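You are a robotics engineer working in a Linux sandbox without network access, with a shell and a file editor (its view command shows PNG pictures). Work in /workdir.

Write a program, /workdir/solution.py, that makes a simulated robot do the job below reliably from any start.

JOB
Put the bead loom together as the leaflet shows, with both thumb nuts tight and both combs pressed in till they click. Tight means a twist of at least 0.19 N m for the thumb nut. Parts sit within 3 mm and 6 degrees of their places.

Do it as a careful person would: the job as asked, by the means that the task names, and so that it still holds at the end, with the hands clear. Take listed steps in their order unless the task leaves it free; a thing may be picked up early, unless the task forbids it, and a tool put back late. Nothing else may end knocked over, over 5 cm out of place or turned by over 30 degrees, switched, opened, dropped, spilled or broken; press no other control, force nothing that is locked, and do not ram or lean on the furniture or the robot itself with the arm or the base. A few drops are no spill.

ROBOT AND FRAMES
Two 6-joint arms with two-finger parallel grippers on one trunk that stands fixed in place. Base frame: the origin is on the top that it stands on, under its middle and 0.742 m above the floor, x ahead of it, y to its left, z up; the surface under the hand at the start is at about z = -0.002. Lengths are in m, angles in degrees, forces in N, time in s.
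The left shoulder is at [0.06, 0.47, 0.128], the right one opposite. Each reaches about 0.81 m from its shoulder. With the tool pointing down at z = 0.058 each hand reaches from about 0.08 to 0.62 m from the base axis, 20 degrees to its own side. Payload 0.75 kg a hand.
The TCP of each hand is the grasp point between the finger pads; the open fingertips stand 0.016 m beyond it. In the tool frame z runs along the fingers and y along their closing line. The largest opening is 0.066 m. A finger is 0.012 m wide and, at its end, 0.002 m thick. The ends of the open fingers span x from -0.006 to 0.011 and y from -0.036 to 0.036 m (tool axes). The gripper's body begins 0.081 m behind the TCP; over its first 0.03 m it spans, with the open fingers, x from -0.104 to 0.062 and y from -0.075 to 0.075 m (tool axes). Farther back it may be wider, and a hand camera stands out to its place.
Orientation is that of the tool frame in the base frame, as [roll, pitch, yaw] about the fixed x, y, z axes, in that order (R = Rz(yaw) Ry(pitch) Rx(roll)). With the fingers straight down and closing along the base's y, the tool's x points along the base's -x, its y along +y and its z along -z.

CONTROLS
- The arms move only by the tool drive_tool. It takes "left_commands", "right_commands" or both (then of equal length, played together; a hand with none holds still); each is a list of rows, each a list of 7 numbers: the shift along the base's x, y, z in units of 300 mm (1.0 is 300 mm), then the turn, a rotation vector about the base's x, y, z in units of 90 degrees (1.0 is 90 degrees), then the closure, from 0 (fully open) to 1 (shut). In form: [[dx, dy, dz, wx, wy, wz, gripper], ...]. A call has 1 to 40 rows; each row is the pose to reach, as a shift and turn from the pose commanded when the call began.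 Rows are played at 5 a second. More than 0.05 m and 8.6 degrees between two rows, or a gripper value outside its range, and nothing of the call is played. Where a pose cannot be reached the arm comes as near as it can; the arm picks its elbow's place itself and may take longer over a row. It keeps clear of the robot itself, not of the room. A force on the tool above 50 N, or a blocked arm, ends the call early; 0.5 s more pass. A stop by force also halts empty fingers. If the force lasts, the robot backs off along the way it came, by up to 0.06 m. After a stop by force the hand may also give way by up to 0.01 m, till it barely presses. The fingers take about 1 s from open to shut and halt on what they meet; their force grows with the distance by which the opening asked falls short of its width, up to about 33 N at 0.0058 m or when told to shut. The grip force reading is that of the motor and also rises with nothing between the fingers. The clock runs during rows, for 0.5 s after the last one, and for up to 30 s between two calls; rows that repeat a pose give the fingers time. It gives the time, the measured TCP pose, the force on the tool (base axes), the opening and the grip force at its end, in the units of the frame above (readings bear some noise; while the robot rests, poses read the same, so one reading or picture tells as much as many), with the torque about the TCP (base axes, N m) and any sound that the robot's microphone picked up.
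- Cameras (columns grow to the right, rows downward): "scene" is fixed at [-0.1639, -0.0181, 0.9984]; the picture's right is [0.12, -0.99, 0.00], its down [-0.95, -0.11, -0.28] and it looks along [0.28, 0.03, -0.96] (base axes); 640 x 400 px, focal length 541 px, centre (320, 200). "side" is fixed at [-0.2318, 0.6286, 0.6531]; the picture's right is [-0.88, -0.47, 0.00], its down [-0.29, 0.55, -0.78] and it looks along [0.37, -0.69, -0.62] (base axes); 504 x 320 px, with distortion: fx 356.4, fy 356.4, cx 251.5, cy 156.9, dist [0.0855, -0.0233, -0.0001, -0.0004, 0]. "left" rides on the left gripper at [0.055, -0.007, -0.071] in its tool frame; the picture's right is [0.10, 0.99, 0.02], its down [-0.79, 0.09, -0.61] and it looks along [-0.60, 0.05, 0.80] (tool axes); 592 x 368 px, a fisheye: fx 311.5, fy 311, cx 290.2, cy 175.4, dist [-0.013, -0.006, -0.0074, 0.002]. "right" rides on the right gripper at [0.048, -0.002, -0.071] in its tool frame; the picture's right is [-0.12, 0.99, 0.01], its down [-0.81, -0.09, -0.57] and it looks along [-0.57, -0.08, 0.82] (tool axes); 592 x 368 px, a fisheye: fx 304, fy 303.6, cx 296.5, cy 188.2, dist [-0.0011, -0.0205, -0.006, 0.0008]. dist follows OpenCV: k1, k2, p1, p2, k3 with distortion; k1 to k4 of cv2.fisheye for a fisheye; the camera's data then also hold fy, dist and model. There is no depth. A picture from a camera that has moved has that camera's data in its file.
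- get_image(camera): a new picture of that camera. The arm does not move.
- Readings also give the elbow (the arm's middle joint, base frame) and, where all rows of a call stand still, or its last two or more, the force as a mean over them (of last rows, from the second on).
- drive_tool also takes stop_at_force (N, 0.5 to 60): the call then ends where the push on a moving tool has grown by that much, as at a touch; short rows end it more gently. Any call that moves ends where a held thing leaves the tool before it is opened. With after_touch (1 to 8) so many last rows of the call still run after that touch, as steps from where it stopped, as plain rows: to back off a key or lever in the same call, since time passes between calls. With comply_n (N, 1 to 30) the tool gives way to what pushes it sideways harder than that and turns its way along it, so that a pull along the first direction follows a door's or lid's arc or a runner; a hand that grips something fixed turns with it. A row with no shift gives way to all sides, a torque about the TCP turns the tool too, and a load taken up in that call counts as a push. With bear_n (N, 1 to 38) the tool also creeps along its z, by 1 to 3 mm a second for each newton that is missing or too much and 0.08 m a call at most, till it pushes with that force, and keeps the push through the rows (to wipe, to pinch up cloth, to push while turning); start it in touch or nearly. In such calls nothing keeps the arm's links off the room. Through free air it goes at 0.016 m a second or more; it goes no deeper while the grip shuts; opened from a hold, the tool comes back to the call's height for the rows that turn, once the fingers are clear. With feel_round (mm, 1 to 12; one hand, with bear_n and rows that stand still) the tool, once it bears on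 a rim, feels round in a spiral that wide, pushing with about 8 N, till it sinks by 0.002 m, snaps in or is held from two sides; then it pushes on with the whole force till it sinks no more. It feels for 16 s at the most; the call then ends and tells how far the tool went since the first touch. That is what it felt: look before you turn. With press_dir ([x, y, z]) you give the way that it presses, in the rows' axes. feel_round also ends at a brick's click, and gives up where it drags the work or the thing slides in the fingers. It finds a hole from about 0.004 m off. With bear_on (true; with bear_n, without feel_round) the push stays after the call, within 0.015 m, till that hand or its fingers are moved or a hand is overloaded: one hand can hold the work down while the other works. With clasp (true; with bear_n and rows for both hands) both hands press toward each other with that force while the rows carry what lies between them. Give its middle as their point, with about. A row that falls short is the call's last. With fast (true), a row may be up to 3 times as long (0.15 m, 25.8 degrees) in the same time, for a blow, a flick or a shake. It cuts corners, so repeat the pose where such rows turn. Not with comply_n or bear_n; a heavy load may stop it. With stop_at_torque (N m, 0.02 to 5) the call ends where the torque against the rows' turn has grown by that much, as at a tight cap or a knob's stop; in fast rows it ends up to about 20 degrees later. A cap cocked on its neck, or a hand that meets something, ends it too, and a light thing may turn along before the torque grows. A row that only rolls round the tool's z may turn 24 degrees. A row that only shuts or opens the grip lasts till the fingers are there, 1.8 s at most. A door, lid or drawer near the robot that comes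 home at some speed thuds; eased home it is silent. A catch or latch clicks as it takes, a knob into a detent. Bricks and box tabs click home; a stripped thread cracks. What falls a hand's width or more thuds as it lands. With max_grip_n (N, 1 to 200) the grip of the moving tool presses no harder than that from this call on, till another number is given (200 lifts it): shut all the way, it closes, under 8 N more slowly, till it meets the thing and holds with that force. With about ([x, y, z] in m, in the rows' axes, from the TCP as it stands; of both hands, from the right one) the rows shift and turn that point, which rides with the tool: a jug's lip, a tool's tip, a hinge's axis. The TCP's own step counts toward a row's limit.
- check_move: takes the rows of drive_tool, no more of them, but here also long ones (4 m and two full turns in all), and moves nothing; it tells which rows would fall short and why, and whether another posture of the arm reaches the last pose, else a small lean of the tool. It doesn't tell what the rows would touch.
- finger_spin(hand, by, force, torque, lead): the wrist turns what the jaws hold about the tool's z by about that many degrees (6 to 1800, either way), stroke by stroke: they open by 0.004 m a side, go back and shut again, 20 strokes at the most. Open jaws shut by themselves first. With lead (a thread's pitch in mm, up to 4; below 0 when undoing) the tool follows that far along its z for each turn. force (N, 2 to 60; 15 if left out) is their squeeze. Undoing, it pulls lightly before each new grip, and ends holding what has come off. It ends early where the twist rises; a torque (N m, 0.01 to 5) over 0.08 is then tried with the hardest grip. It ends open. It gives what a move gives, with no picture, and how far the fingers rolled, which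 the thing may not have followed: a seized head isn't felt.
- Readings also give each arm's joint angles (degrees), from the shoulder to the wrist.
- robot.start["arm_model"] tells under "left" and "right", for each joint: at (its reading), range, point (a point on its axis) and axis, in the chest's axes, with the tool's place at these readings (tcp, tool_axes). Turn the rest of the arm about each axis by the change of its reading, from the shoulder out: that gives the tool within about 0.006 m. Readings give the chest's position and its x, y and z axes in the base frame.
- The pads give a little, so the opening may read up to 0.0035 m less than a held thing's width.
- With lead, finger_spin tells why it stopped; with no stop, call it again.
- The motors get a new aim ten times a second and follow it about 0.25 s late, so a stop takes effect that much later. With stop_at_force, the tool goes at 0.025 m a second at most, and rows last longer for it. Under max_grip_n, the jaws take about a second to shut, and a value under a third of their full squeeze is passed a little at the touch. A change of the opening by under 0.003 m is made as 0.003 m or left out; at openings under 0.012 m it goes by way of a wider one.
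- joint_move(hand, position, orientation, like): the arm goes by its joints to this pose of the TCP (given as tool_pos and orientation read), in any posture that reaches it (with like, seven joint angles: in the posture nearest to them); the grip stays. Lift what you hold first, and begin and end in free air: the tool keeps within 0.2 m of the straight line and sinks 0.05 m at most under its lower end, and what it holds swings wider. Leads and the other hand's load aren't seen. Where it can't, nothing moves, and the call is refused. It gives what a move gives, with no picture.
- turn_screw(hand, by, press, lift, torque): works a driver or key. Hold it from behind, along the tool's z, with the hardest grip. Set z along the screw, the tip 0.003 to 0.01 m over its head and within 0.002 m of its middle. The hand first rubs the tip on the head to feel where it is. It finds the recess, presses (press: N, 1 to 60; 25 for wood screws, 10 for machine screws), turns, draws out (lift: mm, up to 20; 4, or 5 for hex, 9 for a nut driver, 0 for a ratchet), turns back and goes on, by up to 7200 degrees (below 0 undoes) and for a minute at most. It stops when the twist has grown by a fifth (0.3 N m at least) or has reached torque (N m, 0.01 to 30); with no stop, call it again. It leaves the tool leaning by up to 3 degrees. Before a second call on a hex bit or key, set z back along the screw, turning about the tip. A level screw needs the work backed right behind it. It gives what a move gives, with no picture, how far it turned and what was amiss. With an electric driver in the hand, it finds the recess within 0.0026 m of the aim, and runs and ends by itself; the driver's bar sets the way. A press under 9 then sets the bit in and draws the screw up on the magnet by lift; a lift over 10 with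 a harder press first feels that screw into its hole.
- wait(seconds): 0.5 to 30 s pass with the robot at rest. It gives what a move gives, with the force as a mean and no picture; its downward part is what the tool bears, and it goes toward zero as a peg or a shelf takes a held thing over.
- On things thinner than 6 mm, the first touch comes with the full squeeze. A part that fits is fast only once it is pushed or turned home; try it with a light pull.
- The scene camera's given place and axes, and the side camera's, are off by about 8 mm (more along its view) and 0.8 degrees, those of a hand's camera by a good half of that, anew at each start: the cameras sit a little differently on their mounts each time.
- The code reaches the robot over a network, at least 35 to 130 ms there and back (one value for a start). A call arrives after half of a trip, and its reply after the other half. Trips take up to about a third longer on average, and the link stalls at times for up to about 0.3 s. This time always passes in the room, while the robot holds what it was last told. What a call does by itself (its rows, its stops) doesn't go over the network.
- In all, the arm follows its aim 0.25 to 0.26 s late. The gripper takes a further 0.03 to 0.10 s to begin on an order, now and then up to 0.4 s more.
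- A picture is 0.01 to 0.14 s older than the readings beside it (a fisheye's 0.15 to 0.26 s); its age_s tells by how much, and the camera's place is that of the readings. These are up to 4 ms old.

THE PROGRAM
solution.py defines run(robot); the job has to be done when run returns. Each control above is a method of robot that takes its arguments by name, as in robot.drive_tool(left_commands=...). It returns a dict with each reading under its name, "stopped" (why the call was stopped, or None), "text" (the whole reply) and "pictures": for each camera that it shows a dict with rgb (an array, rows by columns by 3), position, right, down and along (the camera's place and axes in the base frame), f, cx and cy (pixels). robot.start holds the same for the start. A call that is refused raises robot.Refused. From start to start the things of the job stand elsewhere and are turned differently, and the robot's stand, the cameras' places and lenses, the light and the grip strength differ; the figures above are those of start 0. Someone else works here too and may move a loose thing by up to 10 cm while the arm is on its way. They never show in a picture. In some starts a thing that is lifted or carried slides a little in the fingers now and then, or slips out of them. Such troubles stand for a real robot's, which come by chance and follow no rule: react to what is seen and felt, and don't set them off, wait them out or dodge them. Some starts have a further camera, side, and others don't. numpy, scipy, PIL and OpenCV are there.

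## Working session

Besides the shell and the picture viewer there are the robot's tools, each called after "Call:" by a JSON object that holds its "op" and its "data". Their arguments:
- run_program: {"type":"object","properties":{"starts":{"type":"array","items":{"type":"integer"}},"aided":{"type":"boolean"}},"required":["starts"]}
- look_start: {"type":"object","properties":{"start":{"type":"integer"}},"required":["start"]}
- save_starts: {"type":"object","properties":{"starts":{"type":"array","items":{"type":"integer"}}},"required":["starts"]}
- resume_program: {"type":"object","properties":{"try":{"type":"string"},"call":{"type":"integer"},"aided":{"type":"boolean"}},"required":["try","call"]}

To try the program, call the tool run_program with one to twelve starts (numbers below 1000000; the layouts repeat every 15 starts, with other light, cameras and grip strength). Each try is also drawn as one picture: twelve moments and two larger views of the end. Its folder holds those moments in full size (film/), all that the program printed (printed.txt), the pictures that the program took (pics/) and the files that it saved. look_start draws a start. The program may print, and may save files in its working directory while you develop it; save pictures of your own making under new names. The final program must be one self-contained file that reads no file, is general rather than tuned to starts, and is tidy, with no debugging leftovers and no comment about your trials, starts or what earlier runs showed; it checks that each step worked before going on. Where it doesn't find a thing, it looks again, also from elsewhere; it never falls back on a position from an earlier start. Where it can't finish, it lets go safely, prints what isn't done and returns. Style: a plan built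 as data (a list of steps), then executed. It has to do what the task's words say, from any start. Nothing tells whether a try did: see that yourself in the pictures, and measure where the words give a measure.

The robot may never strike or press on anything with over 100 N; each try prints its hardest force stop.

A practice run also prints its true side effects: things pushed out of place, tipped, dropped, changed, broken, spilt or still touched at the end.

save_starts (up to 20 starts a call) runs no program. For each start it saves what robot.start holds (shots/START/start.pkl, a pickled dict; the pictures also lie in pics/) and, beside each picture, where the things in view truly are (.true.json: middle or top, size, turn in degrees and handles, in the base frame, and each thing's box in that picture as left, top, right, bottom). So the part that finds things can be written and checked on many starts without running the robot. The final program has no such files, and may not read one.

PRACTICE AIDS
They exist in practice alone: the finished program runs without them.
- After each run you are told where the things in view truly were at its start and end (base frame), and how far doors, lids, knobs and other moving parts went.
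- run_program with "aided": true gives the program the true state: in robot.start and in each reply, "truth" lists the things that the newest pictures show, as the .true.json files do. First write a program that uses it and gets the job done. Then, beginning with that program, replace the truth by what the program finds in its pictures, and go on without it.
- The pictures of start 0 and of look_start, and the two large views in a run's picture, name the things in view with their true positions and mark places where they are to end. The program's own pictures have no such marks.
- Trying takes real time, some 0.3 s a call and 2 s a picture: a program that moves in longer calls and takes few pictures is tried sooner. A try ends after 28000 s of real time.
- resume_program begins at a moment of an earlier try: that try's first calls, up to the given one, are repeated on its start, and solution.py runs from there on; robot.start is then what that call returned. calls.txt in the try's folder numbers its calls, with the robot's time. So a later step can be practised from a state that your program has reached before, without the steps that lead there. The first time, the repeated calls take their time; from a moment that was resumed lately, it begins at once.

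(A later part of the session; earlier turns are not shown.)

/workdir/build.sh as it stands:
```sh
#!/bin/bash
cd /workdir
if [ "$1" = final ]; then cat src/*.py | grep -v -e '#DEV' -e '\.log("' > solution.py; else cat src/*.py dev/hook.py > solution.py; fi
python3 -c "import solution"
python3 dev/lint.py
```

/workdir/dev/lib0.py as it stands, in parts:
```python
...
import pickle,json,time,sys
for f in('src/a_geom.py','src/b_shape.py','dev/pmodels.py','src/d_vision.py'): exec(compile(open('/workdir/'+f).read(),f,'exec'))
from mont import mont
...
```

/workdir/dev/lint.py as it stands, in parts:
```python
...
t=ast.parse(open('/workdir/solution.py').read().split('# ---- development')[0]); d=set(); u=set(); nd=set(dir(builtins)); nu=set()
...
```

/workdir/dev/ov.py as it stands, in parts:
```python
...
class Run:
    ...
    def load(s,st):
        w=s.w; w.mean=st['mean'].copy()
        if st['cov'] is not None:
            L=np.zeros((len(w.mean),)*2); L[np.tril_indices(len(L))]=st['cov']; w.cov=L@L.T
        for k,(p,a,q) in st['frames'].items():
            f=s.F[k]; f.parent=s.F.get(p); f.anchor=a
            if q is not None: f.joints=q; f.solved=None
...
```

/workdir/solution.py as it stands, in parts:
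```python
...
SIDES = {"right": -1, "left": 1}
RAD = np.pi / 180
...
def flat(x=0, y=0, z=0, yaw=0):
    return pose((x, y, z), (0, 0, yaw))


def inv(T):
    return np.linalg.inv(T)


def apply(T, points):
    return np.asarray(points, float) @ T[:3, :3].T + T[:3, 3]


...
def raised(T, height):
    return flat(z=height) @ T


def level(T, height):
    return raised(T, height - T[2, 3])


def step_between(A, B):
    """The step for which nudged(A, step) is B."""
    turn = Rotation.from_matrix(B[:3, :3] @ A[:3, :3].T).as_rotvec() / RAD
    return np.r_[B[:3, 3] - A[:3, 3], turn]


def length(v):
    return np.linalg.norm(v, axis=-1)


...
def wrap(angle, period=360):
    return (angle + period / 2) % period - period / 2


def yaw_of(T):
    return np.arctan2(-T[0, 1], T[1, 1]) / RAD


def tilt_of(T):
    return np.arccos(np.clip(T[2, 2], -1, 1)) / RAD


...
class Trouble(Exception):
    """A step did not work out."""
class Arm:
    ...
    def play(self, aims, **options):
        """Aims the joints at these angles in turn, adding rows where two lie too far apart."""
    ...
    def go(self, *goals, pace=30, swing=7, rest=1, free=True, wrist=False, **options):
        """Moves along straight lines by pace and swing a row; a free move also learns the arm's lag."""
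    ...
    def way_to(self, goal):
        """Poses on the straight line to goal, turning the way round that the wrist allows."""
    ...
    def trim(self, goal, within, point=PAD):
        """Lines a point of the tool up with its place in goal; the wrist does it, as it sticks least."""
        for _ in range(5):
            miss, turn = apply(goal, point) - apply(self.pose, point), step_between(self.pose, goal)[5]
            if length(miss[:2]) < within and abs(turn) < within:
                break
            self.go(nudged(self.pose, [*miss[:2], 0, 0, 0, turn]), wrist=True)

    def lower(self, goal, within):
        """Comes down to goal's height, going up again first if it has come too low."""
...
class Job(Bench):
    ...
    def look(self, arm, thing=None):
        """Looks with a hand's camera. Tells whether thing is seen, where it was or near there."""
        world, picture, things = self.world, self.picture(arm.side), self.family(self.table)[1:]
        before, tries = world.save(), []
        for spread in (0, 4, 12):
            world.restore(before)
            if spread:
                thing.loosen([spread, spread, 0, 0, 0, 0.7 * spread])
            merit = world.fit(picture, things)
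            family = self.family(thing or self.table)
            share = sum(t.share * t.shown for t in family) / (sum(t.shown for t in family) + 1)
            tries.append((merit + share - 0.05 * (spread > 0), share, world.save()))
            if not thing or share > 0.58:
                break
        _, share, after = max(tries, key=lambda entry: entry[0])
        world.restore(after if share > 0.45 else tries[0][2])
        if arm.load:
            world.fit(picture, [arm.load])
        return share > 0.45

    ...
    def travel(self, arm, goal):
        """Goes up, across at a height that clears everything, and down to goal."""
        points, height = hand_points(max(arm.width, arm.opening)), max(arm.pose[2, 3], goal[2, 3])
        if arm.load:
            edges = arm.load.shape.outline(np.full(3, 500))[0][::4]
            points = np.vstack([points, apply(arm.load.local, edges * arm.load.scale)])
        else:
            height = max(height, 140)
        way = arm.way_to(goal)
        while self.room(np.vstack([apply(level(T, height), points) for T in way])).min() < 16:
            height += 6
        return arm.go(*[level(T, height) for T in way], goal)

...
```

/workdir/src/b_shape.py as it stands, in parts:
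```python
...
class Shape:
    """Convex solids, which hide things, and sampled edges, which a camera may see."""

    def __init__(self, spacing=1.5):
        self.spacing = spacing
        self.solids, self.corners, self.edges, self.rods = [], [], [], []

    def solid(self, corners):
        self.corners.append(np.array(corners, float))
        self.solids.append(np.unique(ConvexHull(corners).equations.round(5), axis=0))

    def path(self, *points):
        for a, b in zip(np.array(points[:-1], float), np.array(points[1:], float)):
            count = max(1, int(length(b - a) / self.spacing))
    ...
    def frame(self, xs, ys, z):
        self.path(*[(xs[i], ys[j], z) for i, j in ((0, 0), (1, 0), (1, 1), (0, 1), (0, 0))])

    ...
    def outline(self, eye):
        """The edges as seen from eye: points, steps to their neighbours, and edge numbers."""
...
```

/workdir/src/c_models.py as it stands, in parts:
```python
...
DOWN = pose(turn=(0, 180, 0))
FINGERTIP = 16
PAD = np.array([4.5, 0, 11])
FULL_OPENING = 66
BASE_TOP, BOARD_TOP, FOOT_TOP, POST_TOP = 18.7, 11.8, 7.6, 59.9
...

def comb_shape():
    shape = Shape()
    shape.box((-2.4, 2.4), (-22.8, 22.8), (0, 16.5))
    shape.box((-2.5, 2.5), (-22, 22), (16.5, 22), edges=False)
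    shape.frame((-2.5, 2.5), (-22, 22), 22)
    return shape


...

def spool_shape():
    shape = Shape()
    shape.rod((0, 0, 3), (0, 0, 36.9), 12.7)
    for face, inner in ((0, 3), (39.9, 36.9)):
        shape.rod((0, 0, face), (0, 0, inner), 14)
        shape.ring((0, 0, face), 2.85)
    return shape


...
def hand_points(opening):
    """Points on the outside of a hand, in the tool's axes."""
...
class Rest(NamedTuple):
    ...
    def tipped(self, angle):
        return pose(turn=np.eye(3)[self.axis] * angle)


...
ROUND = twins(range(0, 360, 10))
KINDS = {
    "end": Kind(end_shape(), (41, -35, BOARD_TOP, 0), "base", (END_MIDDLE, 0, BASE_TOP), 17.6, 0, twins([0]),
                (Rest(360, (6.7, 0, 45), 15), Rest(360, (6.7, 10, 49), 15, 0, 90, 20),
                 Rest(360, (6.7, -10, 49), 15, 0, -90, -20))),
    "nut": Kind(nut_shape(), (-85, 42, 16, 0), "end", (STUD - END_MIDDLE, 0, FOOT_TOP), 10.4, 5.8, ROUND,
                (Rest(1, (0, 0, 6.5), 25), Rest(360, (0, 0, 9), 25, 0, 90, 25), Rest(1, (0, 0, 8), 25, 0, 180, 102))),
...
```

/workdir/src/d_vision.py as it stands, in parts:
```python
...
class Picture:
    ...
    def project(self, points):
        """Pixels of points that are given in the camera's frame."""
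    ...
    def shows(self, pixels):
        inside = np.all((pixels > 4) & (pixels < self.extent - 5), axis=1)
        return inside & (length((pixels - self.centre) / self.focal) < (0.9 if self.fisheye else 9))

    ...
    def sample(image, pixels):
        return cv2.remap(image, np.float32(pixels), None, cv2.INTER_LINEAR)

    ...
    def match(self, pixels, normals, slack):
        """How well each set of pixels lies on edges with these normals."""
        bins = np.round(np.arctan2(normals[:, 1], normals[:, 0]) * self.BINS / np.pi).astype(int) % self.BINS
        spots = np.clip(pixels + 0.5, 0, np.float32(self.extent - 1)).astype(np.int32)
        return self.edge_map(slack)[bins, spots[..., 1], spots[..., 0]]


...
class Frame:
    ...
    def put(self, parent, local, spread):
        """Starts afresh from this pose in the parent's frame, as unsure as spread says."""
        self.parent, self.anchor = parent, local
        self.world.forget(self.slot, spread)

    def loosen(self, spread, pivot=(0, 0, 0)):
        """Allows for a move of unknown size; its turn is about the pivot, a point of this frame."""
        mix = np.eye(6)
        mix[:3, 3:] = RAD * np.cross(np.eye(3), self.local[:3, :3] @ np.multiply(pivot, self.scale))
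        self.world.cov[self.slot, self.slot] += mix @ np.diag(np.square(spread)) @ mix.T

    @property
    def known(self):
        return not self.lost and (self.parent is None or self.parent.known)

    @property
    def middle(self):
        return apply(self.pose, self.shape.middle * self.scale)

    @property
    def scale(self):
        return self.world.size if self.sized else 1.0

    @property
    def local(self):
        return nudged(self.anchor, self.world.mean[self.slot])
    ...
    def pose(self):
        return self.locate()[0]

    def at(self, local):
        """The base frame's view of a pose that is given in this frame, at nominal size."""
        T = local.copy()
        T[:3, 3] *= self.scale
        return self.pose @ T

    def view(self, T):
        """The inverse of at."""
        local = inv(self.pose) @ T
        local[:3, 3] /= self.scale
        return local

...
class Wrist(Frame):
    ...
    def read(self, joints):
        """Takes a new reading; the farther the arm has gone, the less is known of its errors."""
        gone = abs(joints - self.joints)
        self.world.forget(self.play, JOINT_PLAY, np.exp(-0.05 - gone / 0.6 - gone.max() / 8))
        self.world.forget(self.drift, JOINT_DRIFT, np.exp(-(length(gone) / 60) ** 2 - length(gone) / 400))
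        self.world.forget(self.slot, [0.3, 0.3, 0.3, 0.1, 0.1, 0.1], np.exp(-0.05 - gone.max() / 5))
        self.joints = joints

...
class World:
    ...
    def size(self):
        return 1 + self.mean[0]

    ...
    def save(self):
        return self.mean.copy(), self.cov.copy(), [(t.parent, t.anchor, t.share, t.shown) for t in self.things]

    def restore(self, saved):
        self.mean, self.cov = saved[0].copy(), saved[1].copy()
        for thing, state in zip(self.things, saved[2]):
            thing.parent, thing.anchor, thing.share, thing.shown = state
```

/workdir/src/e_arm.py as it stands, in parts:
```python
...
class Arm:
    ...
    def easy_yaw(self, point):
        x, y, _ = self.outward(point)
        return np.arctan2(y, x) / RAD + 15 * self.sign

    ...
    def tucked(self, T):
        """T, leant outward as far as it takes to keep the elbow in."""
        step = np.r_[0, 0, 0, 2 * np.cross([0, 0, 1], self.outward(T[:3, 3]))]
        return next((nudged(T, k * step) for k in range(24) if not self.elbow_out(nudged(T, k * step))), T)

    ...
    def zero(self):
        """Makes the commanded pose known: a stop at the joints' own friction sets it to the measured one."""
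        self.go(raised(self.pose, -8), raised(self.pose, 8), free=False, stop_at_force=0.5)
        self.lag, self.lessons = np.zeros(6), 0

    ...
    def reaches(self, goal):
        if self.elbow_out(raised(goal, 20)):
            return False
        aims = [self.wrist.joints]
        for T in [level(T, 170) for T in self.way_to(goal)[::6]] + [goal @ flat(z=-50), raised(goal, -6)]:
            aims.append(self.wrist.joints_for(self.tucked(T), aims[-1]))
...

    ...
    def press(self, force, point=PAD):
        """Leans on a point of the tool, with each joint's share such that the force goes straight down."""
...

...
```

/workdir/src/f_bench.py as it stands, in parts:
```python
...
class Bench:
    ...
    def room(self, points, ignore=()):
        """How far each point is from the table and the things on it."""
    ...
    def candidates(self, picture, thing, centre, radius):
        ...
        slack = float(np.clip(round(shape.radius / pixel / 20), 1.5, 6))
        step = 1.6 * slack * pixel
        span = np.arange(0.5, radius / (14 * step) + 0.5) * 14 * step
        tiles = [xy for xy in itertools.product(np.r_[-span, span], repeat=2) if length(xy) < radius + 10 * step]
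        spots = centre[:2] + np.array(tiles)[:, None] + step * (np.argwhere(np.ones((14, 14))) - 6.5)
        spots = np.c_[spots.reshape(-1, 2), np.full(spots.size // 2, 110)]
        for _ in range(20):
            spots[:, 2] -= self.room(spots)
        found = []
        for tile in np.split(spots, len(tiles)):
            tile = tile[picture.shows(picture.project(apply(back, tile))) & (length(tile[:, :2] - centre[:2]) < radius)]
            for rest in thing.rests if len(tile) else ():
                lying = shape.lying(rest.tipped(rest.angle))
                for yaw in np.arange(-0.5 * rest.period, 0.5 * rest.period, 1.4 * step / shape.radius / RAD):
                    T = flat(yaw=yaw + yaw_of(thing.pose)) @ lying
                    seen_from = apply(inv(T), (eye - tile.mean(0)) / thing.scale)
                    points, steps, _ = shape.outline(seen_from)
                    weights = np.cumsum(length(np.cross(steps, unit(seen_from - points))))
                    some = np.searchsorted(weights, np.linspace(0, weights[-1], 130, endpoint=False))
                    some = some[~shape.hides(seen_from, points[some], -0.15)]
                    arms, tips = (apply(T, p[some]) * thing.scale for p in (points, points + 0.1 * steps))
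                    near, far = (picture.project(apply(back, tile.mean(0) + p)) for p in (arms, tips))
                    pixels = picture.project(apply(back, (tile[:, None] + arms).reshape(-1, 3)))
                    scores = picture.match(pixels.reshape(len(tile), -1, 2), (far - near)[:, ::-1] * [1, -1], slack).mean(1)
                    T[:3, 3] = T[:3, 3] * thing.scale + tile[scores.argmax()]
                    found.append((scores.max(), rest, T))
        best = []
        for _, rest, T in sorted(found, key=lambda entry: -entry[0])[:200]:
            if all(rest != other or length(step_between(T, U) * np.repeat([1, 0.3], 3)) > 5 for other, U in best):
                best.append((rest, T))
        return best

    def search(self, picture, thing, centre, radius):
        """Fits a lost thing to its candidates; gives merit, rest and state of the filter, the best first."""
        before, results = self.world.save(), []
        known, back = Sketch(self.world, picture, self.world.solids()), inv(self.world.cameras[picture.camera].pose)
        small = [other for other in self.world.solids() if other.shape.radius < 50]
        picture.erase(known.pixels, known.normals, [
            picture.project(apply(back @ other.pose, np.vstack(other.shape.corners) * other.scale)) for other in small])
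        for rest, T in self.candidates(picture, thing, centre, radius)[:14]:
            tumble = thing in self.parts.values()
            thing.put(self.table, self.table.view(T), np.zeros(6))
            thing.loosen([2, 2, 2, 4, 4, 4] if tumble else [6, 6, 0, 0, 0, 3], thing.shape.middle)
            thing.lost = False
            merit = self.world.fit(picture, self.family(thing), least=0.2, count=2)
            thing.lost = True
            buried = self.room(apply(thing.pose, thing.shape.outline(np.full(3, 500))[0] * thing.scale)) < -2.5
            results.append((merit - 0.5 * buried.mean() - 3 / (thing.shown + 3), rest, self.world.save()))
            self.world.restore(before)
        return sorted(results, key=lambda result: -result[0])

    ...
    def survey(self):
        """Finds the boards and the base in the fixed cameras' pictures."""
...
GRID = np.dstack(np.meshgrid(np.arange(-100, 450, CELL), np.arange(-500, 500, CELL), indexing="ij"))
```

View /tmp/m.jpg

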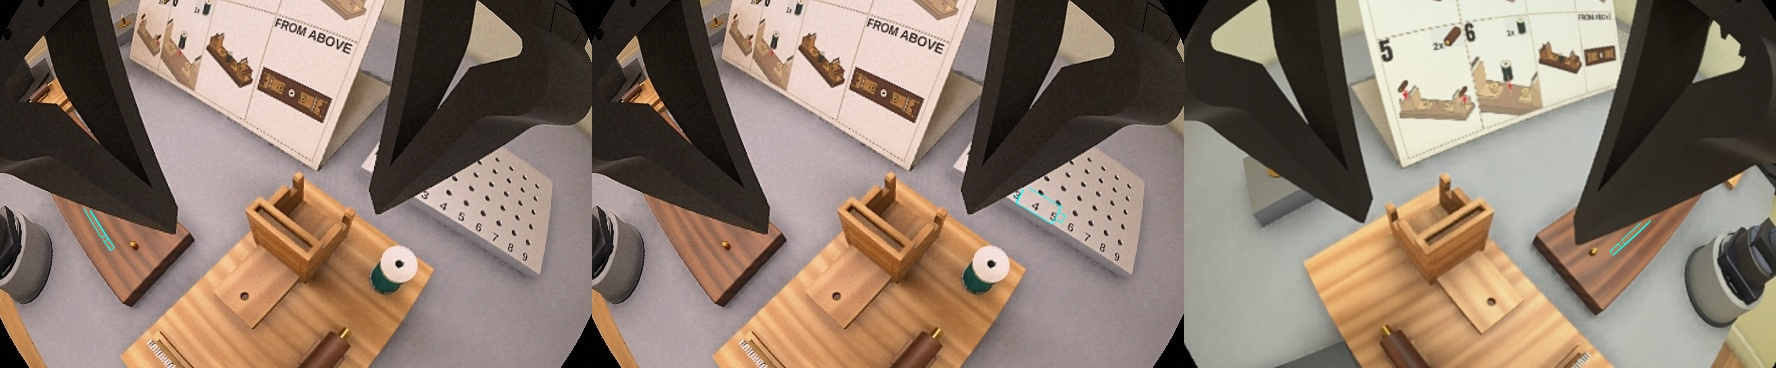

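```bash
cd /workdir && python3 - <<'E'
p='src/f_bench.py'; s=open(p).read()
s=s.replace('''        found = []
        for tile in np.split''','''        tint = np.log(cv2.GaussianBlur(picture.rgb, (0, 0), 2 / pixel) + 12) @ np.float32([1, 0, -1])
        bare = picture.project(apply(back, np.c_[GRID[45:150:4, 50:350:4].reshape(-1, 2), np.zeros(27 * 75)]))
        grey = np.percentile(picture.sample(tint, bare[None, picture.shows(bare)]), 30)
        odd = 0.3 * abs(np.clip((tint - float(grey) - 0.2) / 0.15, 0, 1) - shape.warm)
        found = []
        for tile in np.split''')
s=s.replace('''                    pixels = picture.project(apply(back, (tile[:, None] + arms).reshape(-1, 3)))
                    scores = picture.match(pixels.reshape(len(tile), -1, 2), (far - near)[:, ::-1] * [1, -1], slack).mean(1)
                    T[:3, 3] = T[:3, 3] * thing.scale + tile[scores.argmax()]
                    found.append((scores.max(), rest, T))
        best = []
        for _, rest, T in sorted(found, key=lambda entry: -entry[0])[:200]:
            if all(rest != other or length(step_between(T, U) * np.repeat([1, 0.3], 3)) > 5 for other, U in best):
                best.append((rest, T))
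''','''                    pixels = picture.project(apply(back, (tile[:, None] + arms).reshape(-1, 3))).reshape(len(tile), -1, 2)
                    doubts = picture.sample(odd, 0.5 * (pixels + pixels.mean(1, keepdims=True))[:, ::4]).mean(1)
                    scores = picture.match(pixels, (far - near)[:, ::-1] * [1, -1], slack).mean(1) - doubts
                    T[:3, 3] = T[:3, 3] * thing.scale + tile[scores.argmax()]
                    found.append((scores.max(), rest, T, doubts[scores.argmax()]))
        best = []
        for _, rest, T, doubt in sorted(found, key=lambda entry: -entry[0])[:200]:
            if all(rest != other or length(step_between(T, U) * np.repeat([1, 0.3], 3)) > 5 for other, U, _ in best):
                best.append((rest, T, doubt))
''')
s=s.replace("for rest, T in self.candidates","for rest, T, doubt in self.candidates")
s=s.replace('''            buried = self.room(apply(thing.pose, thing.shape.outline(np.full(3, 500))[0] * thing.scale)) < -2.5
            results.append((merit - 0.5 * buried.mean() - 3 / (thing.shown + 3), rest''','''            points = apply(thing.pose, thing.points)
            unlikely = (self.room(points) < -2.5) + 0.5 * tumble * ~picture.shows(picture.project(apply(back, points)))
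            results.append((merit - doubt - 0.5 * unlikely.mean() - 3 / (thing.shown + 3), rest''')
open(p,'w').write(s)
p='src/b_shape.py'; s=open(p).read()
s=s.replace('''    """Convex solids, which hide things, and sampled edges, which a camera may see."""

    def __init__(self, spacing=1.5):
        self.spacing = spacing
''','''    """Convex solids, which hide things, and sampled edges, which a camera may see; wood and brass are warm."""

    def __init__(self, spacing=1.5, warm=True):
        self.spacing, self.warm = spacing, warm
''')
open(p,'w').write(s)
p='src/c_models.py'; s=open(p).read()
s=s.replace("def comb_shape():\n    shape = Shape()","def comb_shape():\n    shape = Shape(warm=False)").replace("def spool_shape():\n    shape = Shape()","def spool_shape():\n    shape = Shape(warm=False)")
open(p,'w').write(s)
p='src/d_vision.py'; s=open(p).read()
s=s.replace('''    @property
    def scale(self):''','''    @property
    def points(self):
        """Points on the shape's edges, in this frame and at true size."""
        return self.shape.outline(np.full(3, 500))[0][::3] * self.scale

    @property
    def scale(self):''')
open(p,'w').write(s)
E
cat > src/g_job.py <<'E'


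# ---------------------------------------------------------------- the steps

JOSTLED = np.array([1, 1, 0, 0, 0, 0.7])
SLID = np.array([1.5, 0.5, 1.5, 1.5, 2.5, 2])


class Job(Bench):
    """Looks, moves and the steps that are made of them."""

    def log(self, *a):  #DEV
        pass  #DEV
  #DEV
    def refit(self, picture, things, thing, spreads, pivot=(0, 0, 0)):
        """Fits things, allowing for ever larger moves of one thing; tells whether that one is seen."""
        before, tries = self.world.save(), []
        for spread in spreads:
            self.world.restore(before)
            thing.loosen(spread, pivot)
            merit = self.world.fit(picture, things)
            family = self.family(thing)
            share = sum(t.share * t.shown for t in family) / (sum(t.shown for t in family) + 3) - 0.05 * spread.any()
            tries.append((merit + share, share, self.world.save()))
            if share > 0.58:
                break
        _, share, after = max(tries, key=lambda entry: entry[0])
        self.world.restore(after if share > 0.42 else before)
        self.log("look", thing.name, share, len(tries))
        return share > 0.42

    def look(self, arm, thing=None):
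        """Looks with a hand's camera. Tells whether thing is seen, where it was or near there."""
        picture, things = self.picture(arm.side), self.family(self.table)[1:]
        seen = self.refit(picture, things, thing or self.table, np.outer((0, 4, 12) if thing else 0, JOSTLED))
        if arm.load:
            self.refit(picture, [arm.load], arm.load, np.outer((0, 3), SLID), arm.load.rest.grip)
        return seen

    def expect(self, arm, thing):
        if not self.look(arm, thing):
            self.lose(thing)
            raise Trouble(f"the {thing.name} is not where it was")

    def lose(self, thing):
        thing.put(self.table, self.table.view(thing.pose), np.zeros(6))
        thing.lost, thing.seated, thing.fast = True, False, False

    def view_of(self, arm, spot, height, turn=0):
        """Takes a picture of a spot from above, and fits what is known to it."""
        tool = flat(*spot[:2], height, arm.easy_yaw(spot) + turn) @ DOWN @ flat(0.36 * height - 25)
        tool[0, 3] = np.clip(tool[0, 3], 130, 250)
        tool[1, 3] = np.clip(tool[1, 3] * arm.sign, -20, 310) * arm.sign
        self.travel(arm, tool)
        picture = self.picture(arm.side)
        self.world.fit(picture, self.family(self.table)[1:])
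        return picture

    def find(self, arm, thing):
        """Looks for a lost thing from several places, and checks each likely spot from nearer by."""
        last, checked = thing.middle, []
        for shift in ((0, 0, 0), (-80, 60, 0), (90, 60, 0), (0, -130, 0), (0, 180, 0), (0, -280, 0)):
            spot = last + np.multiply(shift, [1, arm.sign, 1])
            for merit, _, state in self.search(self.view_of(arm, spot, 170), thing, spot, 170):
                now = self.world.save()
                self.world.restore(state)
                middle = thing.middle
                self.world.restore(now)
                if merit > 0.3 and all(length(middle - other) > 15 for other in checked):
                    self.log("likely", merit, middle)
                    checked.append(middle)
                    picture = self.view_of(arm, middle, 95 + 0.5 * thing.shape.radius)
                    results = self.search(picture, thing, middle, 25)
                    self.log("close", [(round(float(m), 2), r.angle) for m, r, _ in results[:5]])
                    if results and results[0][0] > 0.48:
                        self.world.restore(results[0][2])
                        thing.rest, thing.lost = results[0][1], False
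                        self.log("FOUND", thing.middle, yaw_of(thing.pose), tilt_of(thing.pose))
                        return
        raise Trouble(f"the {thing.name} is nowhere to be seen")

    def travel(self, arm, goal):
        """Goes up, across at a height that clears everything, and down to goal."""
        points, height = hand_points(max(arm.width, arm.opening)), max(arm.pose[2, 3], goal[2, 3])
        if arm.load:
            points = np.vstack([points, apply(arm.load.local, arm.load.points)])
        elif length(goal[:2, 3] - arm.pose[:2, 3]) > 60:
            height = max(height, 130)
        way = [arm.tucked(level(T, height)) for T in arm.way_to(goal)]
        while self.room(np.vstack([apply(level(T, height), points) for T in way])).min() < 16:
            height += 6
        arm.go(*[arm.tucked(level(T, height)) for T in way], arm.tucked(goal))

    def park(self, arm):
        goal = flat(200, 260 * arm.sign, 160, -45 * arm.sign) @ DOWN
        if length(goal[:3, 3] - arm.pose[:3, 3]) > 60:
            self.travel(arm, goal)

    def withdraw(self, arm):
        """Rises till the fingers have room to open, and opens them if they are empty."""
        goal, points = raised(arm.pose @ flat(z=-15), 20), hand_points(FULL_OPENING)
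        while self.room(apply(goal, points)).min() < 14:
            goal = raised(goal, 5)
        arm.go(arm.pose @ flat(z=-15), arm.tucked(goal), pace=10)
        if not arm.load:
            arm.grip(FULL_OPENING)

    def cramped(self, tool, opening, part):
        """How much room a hand lacks in this pose."""
        points = hand_points(opening)
        wanted = np.minimum(0.5 + 0.3 * (FINGERTIP - points[:, 2]), 12)
        return np.maximum(wanted - self.room(apply(tool, points), [part]), 0).max()

    def choose(self, arm, part, options):
        """Of options (cost, tool's pose, result), the result of the cheapest with room and in reach."""
        options = {tuple(option[1].round(2).ravel()): option for option in options}.values()
        options = [(cost + 10 * self.cramped(tool, part.rest.width + 8, part), tool, result)
                   for cost, tool, result in sorted(options, key=lambda option: option[0])[:300]]
        for cost, tool, result in sorted(options, key=lambda option: option[0]):
            if self.cramped(tool, part.rest.width + 8, part) < 10 and arm.reaches(tool):
                self.log("chose", cost, yaw_of(tool), tilt_of(tool @ DOWN), self.cramped(tool, part.rest.width + 8, part))
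                return result
        raise Trouble(f"the hand has no room for the {part.name}")

    def choose_grip(self, arm, part):
        """The best pose of the tool for taking the part as it lies, in the part's frame."""
        rest, easy, options = part.rest, arm.easy_yaw(part.middle), []
        halfway = (rest.angle + rest.righted) / 2
        twins = part.kind.twins if rest.angle % 180 == 0 else [np.eye(4)]
        for twin, turn, lean in itertools.product(twins, (-90, 90), range(-30, 31, 5)):
            grip = twin @ rest.tipped(lean - halfway) @ flat(yaw=turn + 90 * rest.axis) @ DOWN @ pose(-PAD)
            grip = pose(np.multiply(rest.grip, part.scale)) @ grip
            tool = part.pose @ grip
            options.append((1.5 * (abs(lean) + tilt_of(tool @ DOWN) * (rest.angle == 0))
                            + 0.5 * abs(wrap(yaw_of(tool) - easy)), tool, grip))
        grip = self.choose(arm, part, options)
        return inv(part.pose) @ raised(part.pose @ grip, min(self.cramped(part.pose @ grip, rest.width + 8, part), 3))

    def pick(self, arm, part):
        rest, grip = part.rest, self.choose_grip(arm, part)
        width = rest.width * part.scale

        def goal(back=0):
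            return part.pose @ grip @ flat(z=-back)
        arm.opening = FULL_OPENING
        self.travel(arm, goal(50))
        self.expect(arm, part)
        arm.opening = min(width + 16, FULL_OPENING)
        arm.go(goal(22), pace=10)
        self.expect(arm, part)
        arm.go(goal(12), pace=6)
        arm.trim(goal(12), 2)
        arm.opening = width + 9
        arm.lower(goal(), 1.3)
        arm.trim(goal(), 1)
        arm.grip(0, max_grip_n=200)
        if abs(arm.width - width + 0.5) > 3:
            self.lose(part)
            raise Trouble(f"the fingers missed the {part.name}")
        local = inv(arm.pose) @ part.pose
        local[1, 3] -= apply(local, np.multiply(rest.grip, part.scale))[1]
        if part.parent in self.boards.values():
            part.parent.loosen(JOSTLED)
        part.put(arm.wrist, local, np.zeros(6))
        arm.load = part
        arm.go(raised(arm.pose, 15), pace=5, free=False)
        arm.go(raised(arm.pose, 12), pace=10)
        part.loosen(SLID, rest.grip)
        self.look(arm)
        self.log("in hand", step_between(local, part.local))

    def release(self, arm):
        arm.grip(min(arm.width + 10, FULL_OPENING))
        arm.load = None
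        self.withdraw(arm)

    def set_down(self, arm, part):
        """Puts a held part on a free patch of the parts board, nearer to upright than it lay."""
        board, rest, options = self.boards[arm.side], part.rest, []
        spin = flat(yaw=(rest.angle == 180) * (90 - np.arctan2(*-part.local[2, 1::-1]) / RAD))
        lying = part.shape.lying(rest.tipped(rest.righted) @ spin)
        for x, y, yaw in itertools.product((0, 40, 75), (-35, -5), range(0, 360, 20)):
            T = board.at(flat(x, y * arm.sign, BOARD_TOP, yaw) @ lying)
            tool = T @ inv(part.local)
            if self.room(apply(raised(T, 12), part.points)).min() > 10 and abs(x) + part.shape.radius < 115:
                options.append((0.3 * abs(wrap(yaw_of(tool) - arm.easy_yaw(T[:3, 3]))), tool, tool))
        goal = self.choose(arm, part, options)
        self.travel(arm, raised(goal, 25))
        part.loosen(SLID, rest.grip)
        self.look(arm)
        arm.go(raised(arm.pose, -15), pace=4)
        arm.go(raised(arm.pose, -1 - self.room(apply(part.pose, part.points)).min()), pace=3, free=False)
        self.lose(part)
        self.release(arm)

    def insert(self, arm, part):
        """Lines a held part up over its seat, lowers it in and lets go."""
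        kind, rest, entry = part.kind, part.rest, part.kind.entry * part.scale
        easy = flat(yaw=yaw_of(self.base.pose) - 90 - 90 * arm.sign * (kind.twins is ROUND)) @ DOWN
        tools = [(part.holder.at(part.seat @ twin) @ inv(part.local), part.seat @ twin) for twin in kind.twins]
        seat = self.choose(arm, part, [(length(step_between(easy, tool)[3:]), tool, T) for tool, T in tools])

        def goal(height=0):
            return raised(part.holder.at(seat) @ inv(part.local), height)

        def off():
            return step_between(part.holder.at(seat), part.pose)

        def check(slid):
            self.base.loosen(JOSTLED)
            part.loosen(slid * SLID, rest.grip)
            self.expect(arm, self.base)
        self.travel(arm, goal(entry + 15) @ flat(-25 if kind is KINDS["end"] else -5))
        check(1)
        arm.go(goal(entry + 22), goal(entry + 12), pace=10)
        for attempt in range(4):
            key = apply(part.local, (-20 if kind is KINDS["end"] else 0, 0, 0))
            arm.lower(goal(entry + 4), 2)
            arm.trim(goal(entry + 4), 1.5, key)
            check(0.3)
            self.log("hover", off())
            arm.trim(goal(entry + 4), 0.4, key)
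            self.log("trimmed", off())
            arm.go(goal(entry - 5), pace=2, free=False)
            self.log("touch", off())
            for feel in (False, True):
                if feel and off()[2] > kind.perch + 2.5 and (attempt or kind is not KINDS["roller"]):
                    arm.play([arm.aim] * 5, bear_n=4, feel_round=3)
                    self.log("felt", off())
                if off()[2] < entry - 3:
                    arm.go(raised(arm.pose, kind.perch - off()[2] - 3), pace=3, free=False)
                    self.log("down", off())
            check(0.7)
            self.log("seen", off())
            if off()[2] < kind.perch + 2.5 and length(off()[:2]) < 2.5 and length(off()[3:]) < 6:
                break
            arm.go(raised(arm.pose, entry + 12 - off()[2]), pace=4, free=False)
        else:
            raise Trouble(f"the {part.name} does not go in")
        part.put(part.holder, raised(seat, kind.perch), [0.4, 0.4, 0.3 + 0.2 * kind.perch, 0.4, 0.4, 0.4])
        part.rest, part.seated = kind.rests[0], True
        self.release(arm)

    def verify(self, arm, part):
        """Looks whether a part sits in its seat."""
        self.base.loosen(2 * JOSTLED)
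        self.expect(arm, self.base)
        self.log("seated", part.share, part.shown, step_between(part.seat, part.local)[:3])
        if part.shown > 20 and part.share < 0.36:
            self.lose(part)
            raise Trouble(f"the {part.name} is not in its seat")

    def fit(self, arm, part):
        if not arm.load:
            self.pick(arm, part)
        if part.rest.righted:
            self.set_down(arm, part)
        else:
            self.insert(arm, part)
            self.verify(arm, part)

    def tighten(self, arm, nut):
        """Spins a nut down with a light grip that may slip, and turns its last stretch with a hard one."""
        width = 26 * nut.scale + 8
        points = hand_points(width)
        points = points[points[:, 2] < -5]

        def height():
            return (nut.local[2, 3] - FOOT_TOP) * nut.scale

        def goal(turn=0):
            lift = np.clip(height() - 2, 0, 6) + 8
            return nut.holder.at(raised(nut.seat, lift)) @ flat(yaw=180 + turn) @ DOWN @ pose(-PAD)

        def turned():
            return step_between(goal(), arm.pose)[5]

        def turn_to(end, **options):
            turns = np.linspace(turned(), end, int(abs(end - turned()) / options["swing"] * 1.1) + 2)[1:]
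            arm.go(*[goal(turn) for turn in turns], wrist=True, **options)
        self.travel(arm, raised(goal(), 40))
        self.expect(arm, self.base)
        arm.opening = width
        arm.go(raised(goal(), 30), pace=5, rest=3)
        arm.go(raised(goal(), 14), pace=6)
        arm.trim(goal(), 1.5)
        for _ in range(20):
            if abs(arm.pose[2, 3] - goal()[2, 3]) > 1.5:
                arm.lower(goal(), 1.2)
            sweep = max([20] + [a for a in range(20, 61, 4) if all(
                self.room(apply(goal(turn), points), [nut]).min() > 3 for turn in (-a, a))])
            loose = 360 * (height() - 1.6)
            self.log("sweep", sweep, height(), step_between(goal(), arm.pose)[:3])
            for _ in range(5):
                turn_to(sweep, swing=22, fast=True)
                self.log("at", step_between(arm.pose, goal(sweep)))
                arm.grip(0, max_grip_n=10 if loose > 0 else 200)
                if loose > 0:
                    turn_to(-sweep, swing=7.5, free=False)
                    loose = (loose - 2 * sweep) * (arm.twist < SNUG)
                    self.log("spin", arm.twist)
                else:
                    self.wring(arm, sweep + turned())
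                    nut.fast = arm.twist > TIGHT
                arm.grip(width)
                if nut.fast:
                    self.withdraw(arm)
                    nut.loosen([0, 0, 1, 0, 0, 0])
                    return self.verify(arm, nut)
            turn_to(0, swing=22, fast=True)
            nut.loosen([0.2, 0.2, 1.5, 0.5, 0.5, 0])
            self.verify(arm, nut)
        raise Trouble(f"the {nut.name} does not get tight")

    def wring(self, arm, angle):
        """Turns a held nut on in steps that shrink as the twist grows; a push keeps the loom from turning along."""
        strained = 0
        while angle > 0 and arm.twist < TWIST and strained < 30:
            step = np.clip((TWIST - arm.twist) / 0.022, 2, 14)
            if arm.twist > SNUG:
                strained += step
                if arm.push < 8:
                    arm.press(12)
            arm.play([arm.aim + [0, 0, 0, 0, 0, step]] * 2)
            self.log("wring", arm.twist)
            angle -= step

    def click(self, arm, comb):
        """Presses on a comb's back with the shut fingertips, ever harder, till it snaps in."""
        def goal(height):
            top = comb.holder.at(raised(comb.seat, 22.5)) @ flat(yaw=-90 * arm.sign)
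            return raised(top @ DOWN @ pose(-TIP), height)
        self.travel(arm, goal(30))
        self.verify(arm, comb)
        arm.grip(0, max_grip_n=200)
        arm.lower(goal(4), 2)
        arm.trim(goal(4), 0.6, TIP)
        arm.go(goal(-2), pace=2, free=False)
        resting = arm.aim
        for force in range(14, 46, 6):
            if comb.fast or length(step_between(goal(0), arm.pose)[:3]) > 5:
                break
            arm.press(force, TIP)
            self.log("pressed", force, arm.push, step_between(goal(0), arm.pose)[:3])
        arm.play([resting])
        self.withdraw(arm)
        self.verify(arm, comb)
        if not comb.fast:
            raise Trouble(f"the {comb.name} did not click")

    def begin(self):
        """Finds the boards and the base, and brings each hand over its board."""
        self.survey()
        for side, arm in self.arms.items():
            arm.go(arm.tucked(raised(self.boards[side].pose, 180) @ flat(20, 0, 0, -45 * arm.sign) @ DOWN))
            arm.zero()
            self.look(arm, self.boards[side])

    def recover(self, arm):
        """After trouble: notes a loss, lets go of anything that is not carried and rises clear."""
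        if arm.load and arm.width < 1.5:
            self.lose(arm.load)
            arm.load = None
        if not arm.load and arm.opening == 0:
            arm.grip(min(arm.width + 8, FULL_OPENING))
        self.withdraw(arm)

    def is_done(self, step):
        part = self.parts[step.side, step.part]
        return part.seated and (step.action == "fit" or part.fast)

    def attempt(self, step):
        """Works at a step till it is done; tells whether that came about."""
        arm, part, shaken = self.arms[step.side], self.parts[step.side, step.part], False
        for _ in range(ATTEMPTS):
            try:
                self.log("STEP", *step)
                if shaken:
                    self.recover(arm)
                for other in set(self.arms.values()) - {arm}:
                    self.park(other)
                for thing in (self.base, part):
                    if thing.lost:
                        self.find(arm, thing)
                if not self.is_done(step):
                    getattr(self, step.action if part.seated else "fit")(arm, part)
                shaken = False
            except (Trouble, self.robot.Refused) as trouble:
                self.log("TROUBLE", trouble)
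                print(f"{step}: {trouble}")
                shaken = True
            if self.is_done(step) and not shaken:
                return True
        return False


# ---------------------------------------------------------------- the plan

class Step(NamedTuple):
    action: str
    side: str
    part: str

    def __str__(self):
        return f"{self.action} the {self.side} {self.part}"


LEAFLET = (("end", ["fit"]), ("nut", ["fit", "tighten"]), ("comb", ["fit", "click"]), ("roller", ["fit"]))
PLAN = [Step(action, side, part) for part, actions in LEAFLET for side in SIDES for action in actions]
PLAN.append(Step("fit", "right", "spool"))
ATTEMPTS = 6
SNUG, TIGHT, TWIST = 0.14, 0.29, 0.38


def run(robot):
    job = Job(robot)
    job.begin()
    for step in PLAN * 2:
        if not job.is_done(step) and not job.attempt(step):
            break
    for arm in job.arms.values():
        job.park(arm)
    undone = [str(step) for step in PLAN if not job.is_done(step)]
    print("Not done: " + ", ".join(undone) if undone else "The loom is together.")
E
sed -i 's/^PAD = np.array(\[4.5, 0, 11\])/PAD, TIP = np.array([4.5, 0, 11]), np.array([4.5, 0, FINGERTIP])/' src/c_models.py; ./build.sh; wc -l solution.py
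```

```text
undefined {'findall'} set() unused {'click', 'tighten', 'limits', 'report', '__str__'} set()
1571 solution.py
```

Call:
{"op": "run_program", "data": {"starts": [7,2,3,4], "aided": true}}

```text
start 7: the program ran to its end; ended at 1072 s after 550 calls; force stops 0; side effects: none; picture: runs/011_start7/film.png
truly, at the start (base frame, m): loom base middle [0.157, 0.026, 0.022], turned -107.0 degrees; loom end middle [0.171, 0.262, 0.039], turned 8.0 degrees; roller middle [0.12, 0.331, 0.019], turned -82.0 degrees; loom end middle [0.216, -0.216, 0.039], turned 5.0 degrees; roller middle [0.182, -0.296, 0.019], turned -85.0 degrees; thread spool middle [0.266, -0.288, 0.029], turned -85.0 degrees; warp comb middle [0.053, 0.245, 0.02], turned 8.0 degrees; thumb nut middle [0.037, 0.319, 0.02], turned 98.0 degrees; warp comb middle [0.097, -0.227, 0.02], turned 5.0 degrees; thumb nut middle [0.099, -0.303, 0.02], turned 95.0 degrees; loom leaflet middle [0.41, 0.069, 0.13], turned -87.0 degrees; brooch back middle [0.366, 0.371, 0.034], turned -86.0 degrees; steel bench block middle [0.366, 0.371, 0.011], turned -86.0 degrees; right loom parts board middle [0.179, -0.254, 0.007], turned -85.0 degrees; left loom parts board middle [0.126, 0.29, 0.007], turned -82.0 degrees; wire jig plate middle [0.43, -0.327, 0.005], turned -86.0 degrees
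truly, at the end (base frame, m): loom base middle [0.187, 0.044, 0.022], turned -103.0 degrees; loom end middle [0.208, 0.131, 0.046], turned 77.0 degrees; roller middle [0.121, 0.331, 0.019], turned -82.0 degrees; loom end middle [0.167, -0.044, 0.046], turned -104.0 degrees; roller middle [0.182, -0.296, 0.019], turned -85.0 degrees; thread spool middle [0.266, -0.288, 0.029], turned -85.0 degrees; warp comb middle [0.053, 0.245, 0.02], turned 8.0 degrees; thumb nut middle [0.198, 0.092, 0.033], turned -27.0 degrees; warp comb middle [0.097, -0.227, 0.02], turned 5.0 degrees; thumb nut middle [0.176, -0.004, 0.032], turned 11.0 degrees; right loom parts board middle [0.179, -0.254, 0.007], turned -85.0 degrees; left loom parts board middle [0.127, 0.29, 0.007], turned -82.0 degrees; steel bench block middle [0.366, 0.371, 0.011], turned -86.0 degrees; loom leaflet middle [0.41, 0.069, 0.13], turned -87.0 degrees; wire jig plate middle [0.43, -0.327, 0.005], turned -86.0 degrees
tighten the right nut: stopped in row 9 (right hand): the held thing left the tool; the commanded pose is now the measured one
tighten the left nut: the base is not where it was
tighten the left nut: the base is nowhere to be seen
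tighten the left nut: the base is nowhere to be seen
tighten the left nut: the base is nowhere to be seen
tighten the left nut: the base is nowhere to be seen
tighten the left nut: the base is nowhere to be seen
Not done: tighten the left nut, fit the right comb, click the right comb, fit the left comb, click the left comb, fit the right roller, fit the left roller, fit the right spool
real 1217

start 2: the program ran to its end; ended at 3665 s after 2653 calls; force stops 0; side effects: lm nut was turned back after it was tightened; picture: runs/011_start2/film.png
truly, at the start (base frame, m): loom base middle [0.15, -0.029, 0.025], turned -88.0 degrees; loom end middle [0.179, 0.238, 0.042], turned -4.0 degrees; roller middle [0.144, 0.317, 0.022], turned -94.0 degrees; loom end middle [0.212, -0.233, 0.042], turned 3.0 degrees; roller middle [0.175, -0.311, 0.022], turned -87.0 degrees; thread spool middle [0.26, -0.307, 0.032], turned -87.0 degrees; warp comb middle [0.059, 0.247, 0.023], turned -4.0 degrees; thumb nut middle [0.06, 0.323, 0.023], turned 86.0 degrees; warp comb middle [0.092, -0.238, 0.023], turned 3.0 degrees; thumb nut middle [0.09, -0.315, 0.023], turned 93.0 degrees; loom leaflet middle [0.417, 0.005, 0.132], turned -83.0 degrees; right loom parts board middle [0.173, -0.269, 0.01], turned -87.0 degrees; brooch back middle [0.385, 0.351, 0.037], turned -87.0 degrees; steel bench block middle [0.385, 0.351, 0.014], turned -87.0 degrees; wire jig plate middle [0.437, -0.347, 0.008], turned -87.0 degrees; left loom parts board middle [0.141, 0.276, 0.01], turned -94.0 degrees
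truly, at the end (base frame, m): loom base middle [0.178, 0.127, 0.025], turned 14.0 degrees; loom end middle [0.089, 0.106, 0.05], turned -166.0 degrees; roller middle [0.152, 0.346, 0.022], turned -76.0 degrees; loom end middle [0.266, 0.148, 0.05], turned 13.0 degrees; roller middle [0.175, -0.311, 0.022], turned -87.0 degrees; thread spool middle [0.26, -0.307, 0.032], turned -87.0 degrees; warp comb middle [0.095, 0.253, 0.023], turned 14.0 degrees; thumb nut middle [0.129, 0.115, 0.037], turned -174.0 degrees; warp comb middle [0.092, -0.238, 0.023], turned 3.0 degrees; thumb nut middle [0.226, 0.138, 0.035], turned 160.0 degrees; right loom parts board middle [0.173, -0.269, 0.01], turned -87.0 degrees; left loom parts board middle [0.162, 0.306, 0.01], turned -76.0 degrees; brooch back middle [0.385, 0.351, 0.037], turned -87.0 degrees; steel bench block middle [0.385, 0.351, 0.014], turned -87.0 degrees; wire jig plate middle [0.437, -0.347, 0.008], turned -87.0 degrees; loom leaflet middle [0.448, 0.009, 0.132], turned -87.0 degrees
fit the right end: the right end is not where it was
tighten the right nut: the base is not where it was
tighten the left nut: the base is not where it was
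tighten the left nut: stopped in row 12 (left hand): the held thing left the tool; the commanded pose is now the measured one
tighten the left nut: the left nut does not get tight
tighten the left nut: the base is not where it was
tighten the left nut: the left nut does not get tight
tighten the left nut: the base is not where it was
Not done: tighten the left nut, fit the right comb, click the right comb, fit the left comb, click the left comb, fit the right roller, fit the left roller, fit the right spool
real 5560

start 3: the program ran to its end; ended at 2835 s after 2029 calls; force stops 0; side effects: none; picture: runs/011_start3/film.png
truly, at the start (base frame, m): loom base middle [0.194, 0.011, 0.019], turned -97.0 degrees; loom end middle [0.222, 0.254, 0.036], turned 4.0 degrees; roller middle [0.176, 0.327, 0.016], turned -86.0 degrees; loom end middle [0.198, -0.245, 0.036], turned 2.0 degrees; roller middle [0.16, -0.321, 0.016], turned -88.0 degrees; thread spool middle [0.244, -0.319, 0.026], turned -88.0 degrees; warp comb middle [0.103, 0.246, 0.017], turned 4.0 degrees; thumb nut middle [0.093, 0.321, 0.017], turned 94.0 degrees; warp comb middle [0.079, -0.248, 0.017], turned 2.0 degrees; thumb nut middle [0.077, -0.324, 0.017], turned 92.0 degrees; loom leaflet middle [0.415, -0.008, 0.127], turned -91.0 degrees; brooch back middle [0.398, 0.326, 0.033], turned -91.0 degrees; steel bench block middle [0.398, 0.326, 0.009], turned -91.0 degrees; left loom parts board middle [0.179, 0.286, 0.005], turned -86.0 degrees; right loom parts board middle [0.159, -0.28, 0.005], turned -88.0 degrees; wire jig plate middle [0.407, -0.374, 0.003], turned -91.0 degrees
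truly, at the end (base frame, m): loom base middle [0.202, -0.01, 0.019], turned 23.0 degrees; loom end middle [0.119, -0.045, 0.044], turned -157.0 degrees; roller middle [0.177, 0.33, 0.016], turned -87.0 degrees; loom end middle [0.284, 0.024, 0.044], turned 23.0 degrees; roller middle [0.16, -0.321, 0.016], turned -88.0 degrees; thread spool middle [0.244, -0.319, 0.026], turned -88.0 degrees; warp comb middle [0.103, 0.25, 0.017], turned 3.0 degrees; thumb nut middle [0.156, -0.029, 0.031], turned -177.0 degrees; warp comb middle [0.079, -0.248, 0.017], turned 2.0 degrees; thumb nut middle [0.247, 0.009, 0.029], turned -136.0 degrees; left loom parts board middle [0.179, 0.289, 0.005], turned -87.0 degrees; right loom parts board middle [0.159, -0.28, 0.005], turned -88.0 degrees; brooch back middle [0.398, 0.326, 0.033], turned -91.0 degrees; steel bench block middle [0.398, 0.326, 0.009], turned -91.0 degrees; wire jig plate middle [0.407, -0.374, 0.003], turned -91.0 degrees; loom leaflet middle [0.509, 0.006, 0.127], turned -92.0 degrees
tighten the left nut: the left nut does not get tight
tighten the left nut: stopped in row 3 (left hand): the held thing left the tool; the commanded pose is now the measured one
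tighten the left nut: stopped in row 3 (left hand): the held thing left the tool; the commanded pose is now the measured one
tighten the left nut: stopped in row 3 (left hand): the held thing left the tool; the commanded pose is now the measured one
tighten the left nut: the base is not where it was
tighten the left nut: the base is not where it was
Not done: tighten the left nut, fit the right comb, click the right comb, fit the left comb, click the left comb, fit the right roller, fit the left roller, fit the right spool
real 3145

start 4: the program ran to its end; ended at 3969 s after 2695 calls; force stops 0; side effects: lm board was pushed out of place; lm nut was turned back after it was tightened; picture: runs/011_start4/film.png
truly, at the start (base frame, m): loom base middle [0.201, -0.007, 0.02], turned -89.0 degrees; loom end middle [0.23, 0.218, 0.039], turned -5.0 degrees; roller middle [0.193, 0.303, 0.017], turned -95.0 degrees; loom end middle [0.206, -0.252, 0.039], turned -3.0 degrees; roller middle [0.158, -0.332, 0.017], turned -93.0 degrees; thread spool middle [0.249, -0.337, 0.028], turned -93.0 degrees; warp comb middle [0.102, 0.228, 0.018], turned -5.0 degrees; thumb nut middle [0.103, 0.31, 0.018], turned 85.0 degrees; warp comb middle [0.078, -0.245, 0.018], turned -3.0 degrees; thumb nut middle [0.068, -0.327, 0.018], turned 87.0 degrees; loom leaflet middle [0.427, -0.039, 0.126], turned -95.0 degrees; brooch back middle [0.425, 0.302, 0.03], turned -95.0 degrees; wire jig plate middle [0.387, -0.397, 0.001], turned -95.0 degrees; steel bench block middle [0.425, 0.302, 0.008], turned -95.0 degrees; left loom parts board middle [0.19, 0.259, 0.004], turned -95.0 degrees; right loom parts board middle [0.161, -0.287, 0.004], turned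 -93.0 degrees
truly, at the end (base frame, m): loom base middle [0.271, 0.115, 0.02], turned -112.0 degrees; loom end middle [0.306, 0.204, 0.047], turned 68.0 degrees; roller middle [0.191, 0.376, 0.017], turned -61.0 degrees; loom end middle [0.234, 0.024, 0.047], turned -112.0 degrees; roller middle [0.158, -0.332, 0.017], turned -93.0 degrees; thread spool middle [0.249, -0.337, 0.028], turned -93.0 degrees; warp comb middle [0.156, 0.264, 0.018], turned 29.0 degrees; thumb nut middle [0.29, 0.164, 0.032], turned 33.0 degrees; warp comb middle [0.078, -0.245, 0.018], turned -3.0 degrees; thumb nut middle [0.251, 0.065, 0.031], turned -36.0 degrees; right loom parts board middle [0.161, -0.287, 0.004], turned -93.0 degrees; left loom parts board middle [0.213, 0.338, 0.004], turned -61.0 degrees; brooch back middle [0.425, 0.302, 0.03], turned -95.0 degrees; steel bench block middle [0.425, 0.302, 0.008], turned -95.0 degrees; wire jig plate middle [0.387, -0.397, 0.001], turned -95.0 degrees; loom leaflet middle [0.427, -0.039, 0.126], turned -95.0 degrees
tighten the left nut: the base is not where it was
tighten the left nut: the base is nowhere to be seen
tighten the left nut: stopped in row 3 (left hand): the held thing left the tool; the commanded pose is now the measured one
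tighten the left nut: the left nut does not get tight
tighten the left nut: the left nut does not get tight
tighten the left nut: the left nut does not get tight
Not done: tighten the left nut, fit the right comb, click the right comb, fit the left comb, click the left comb, fit the right roller, fit the left roller, fit the right spool
real 5028
```

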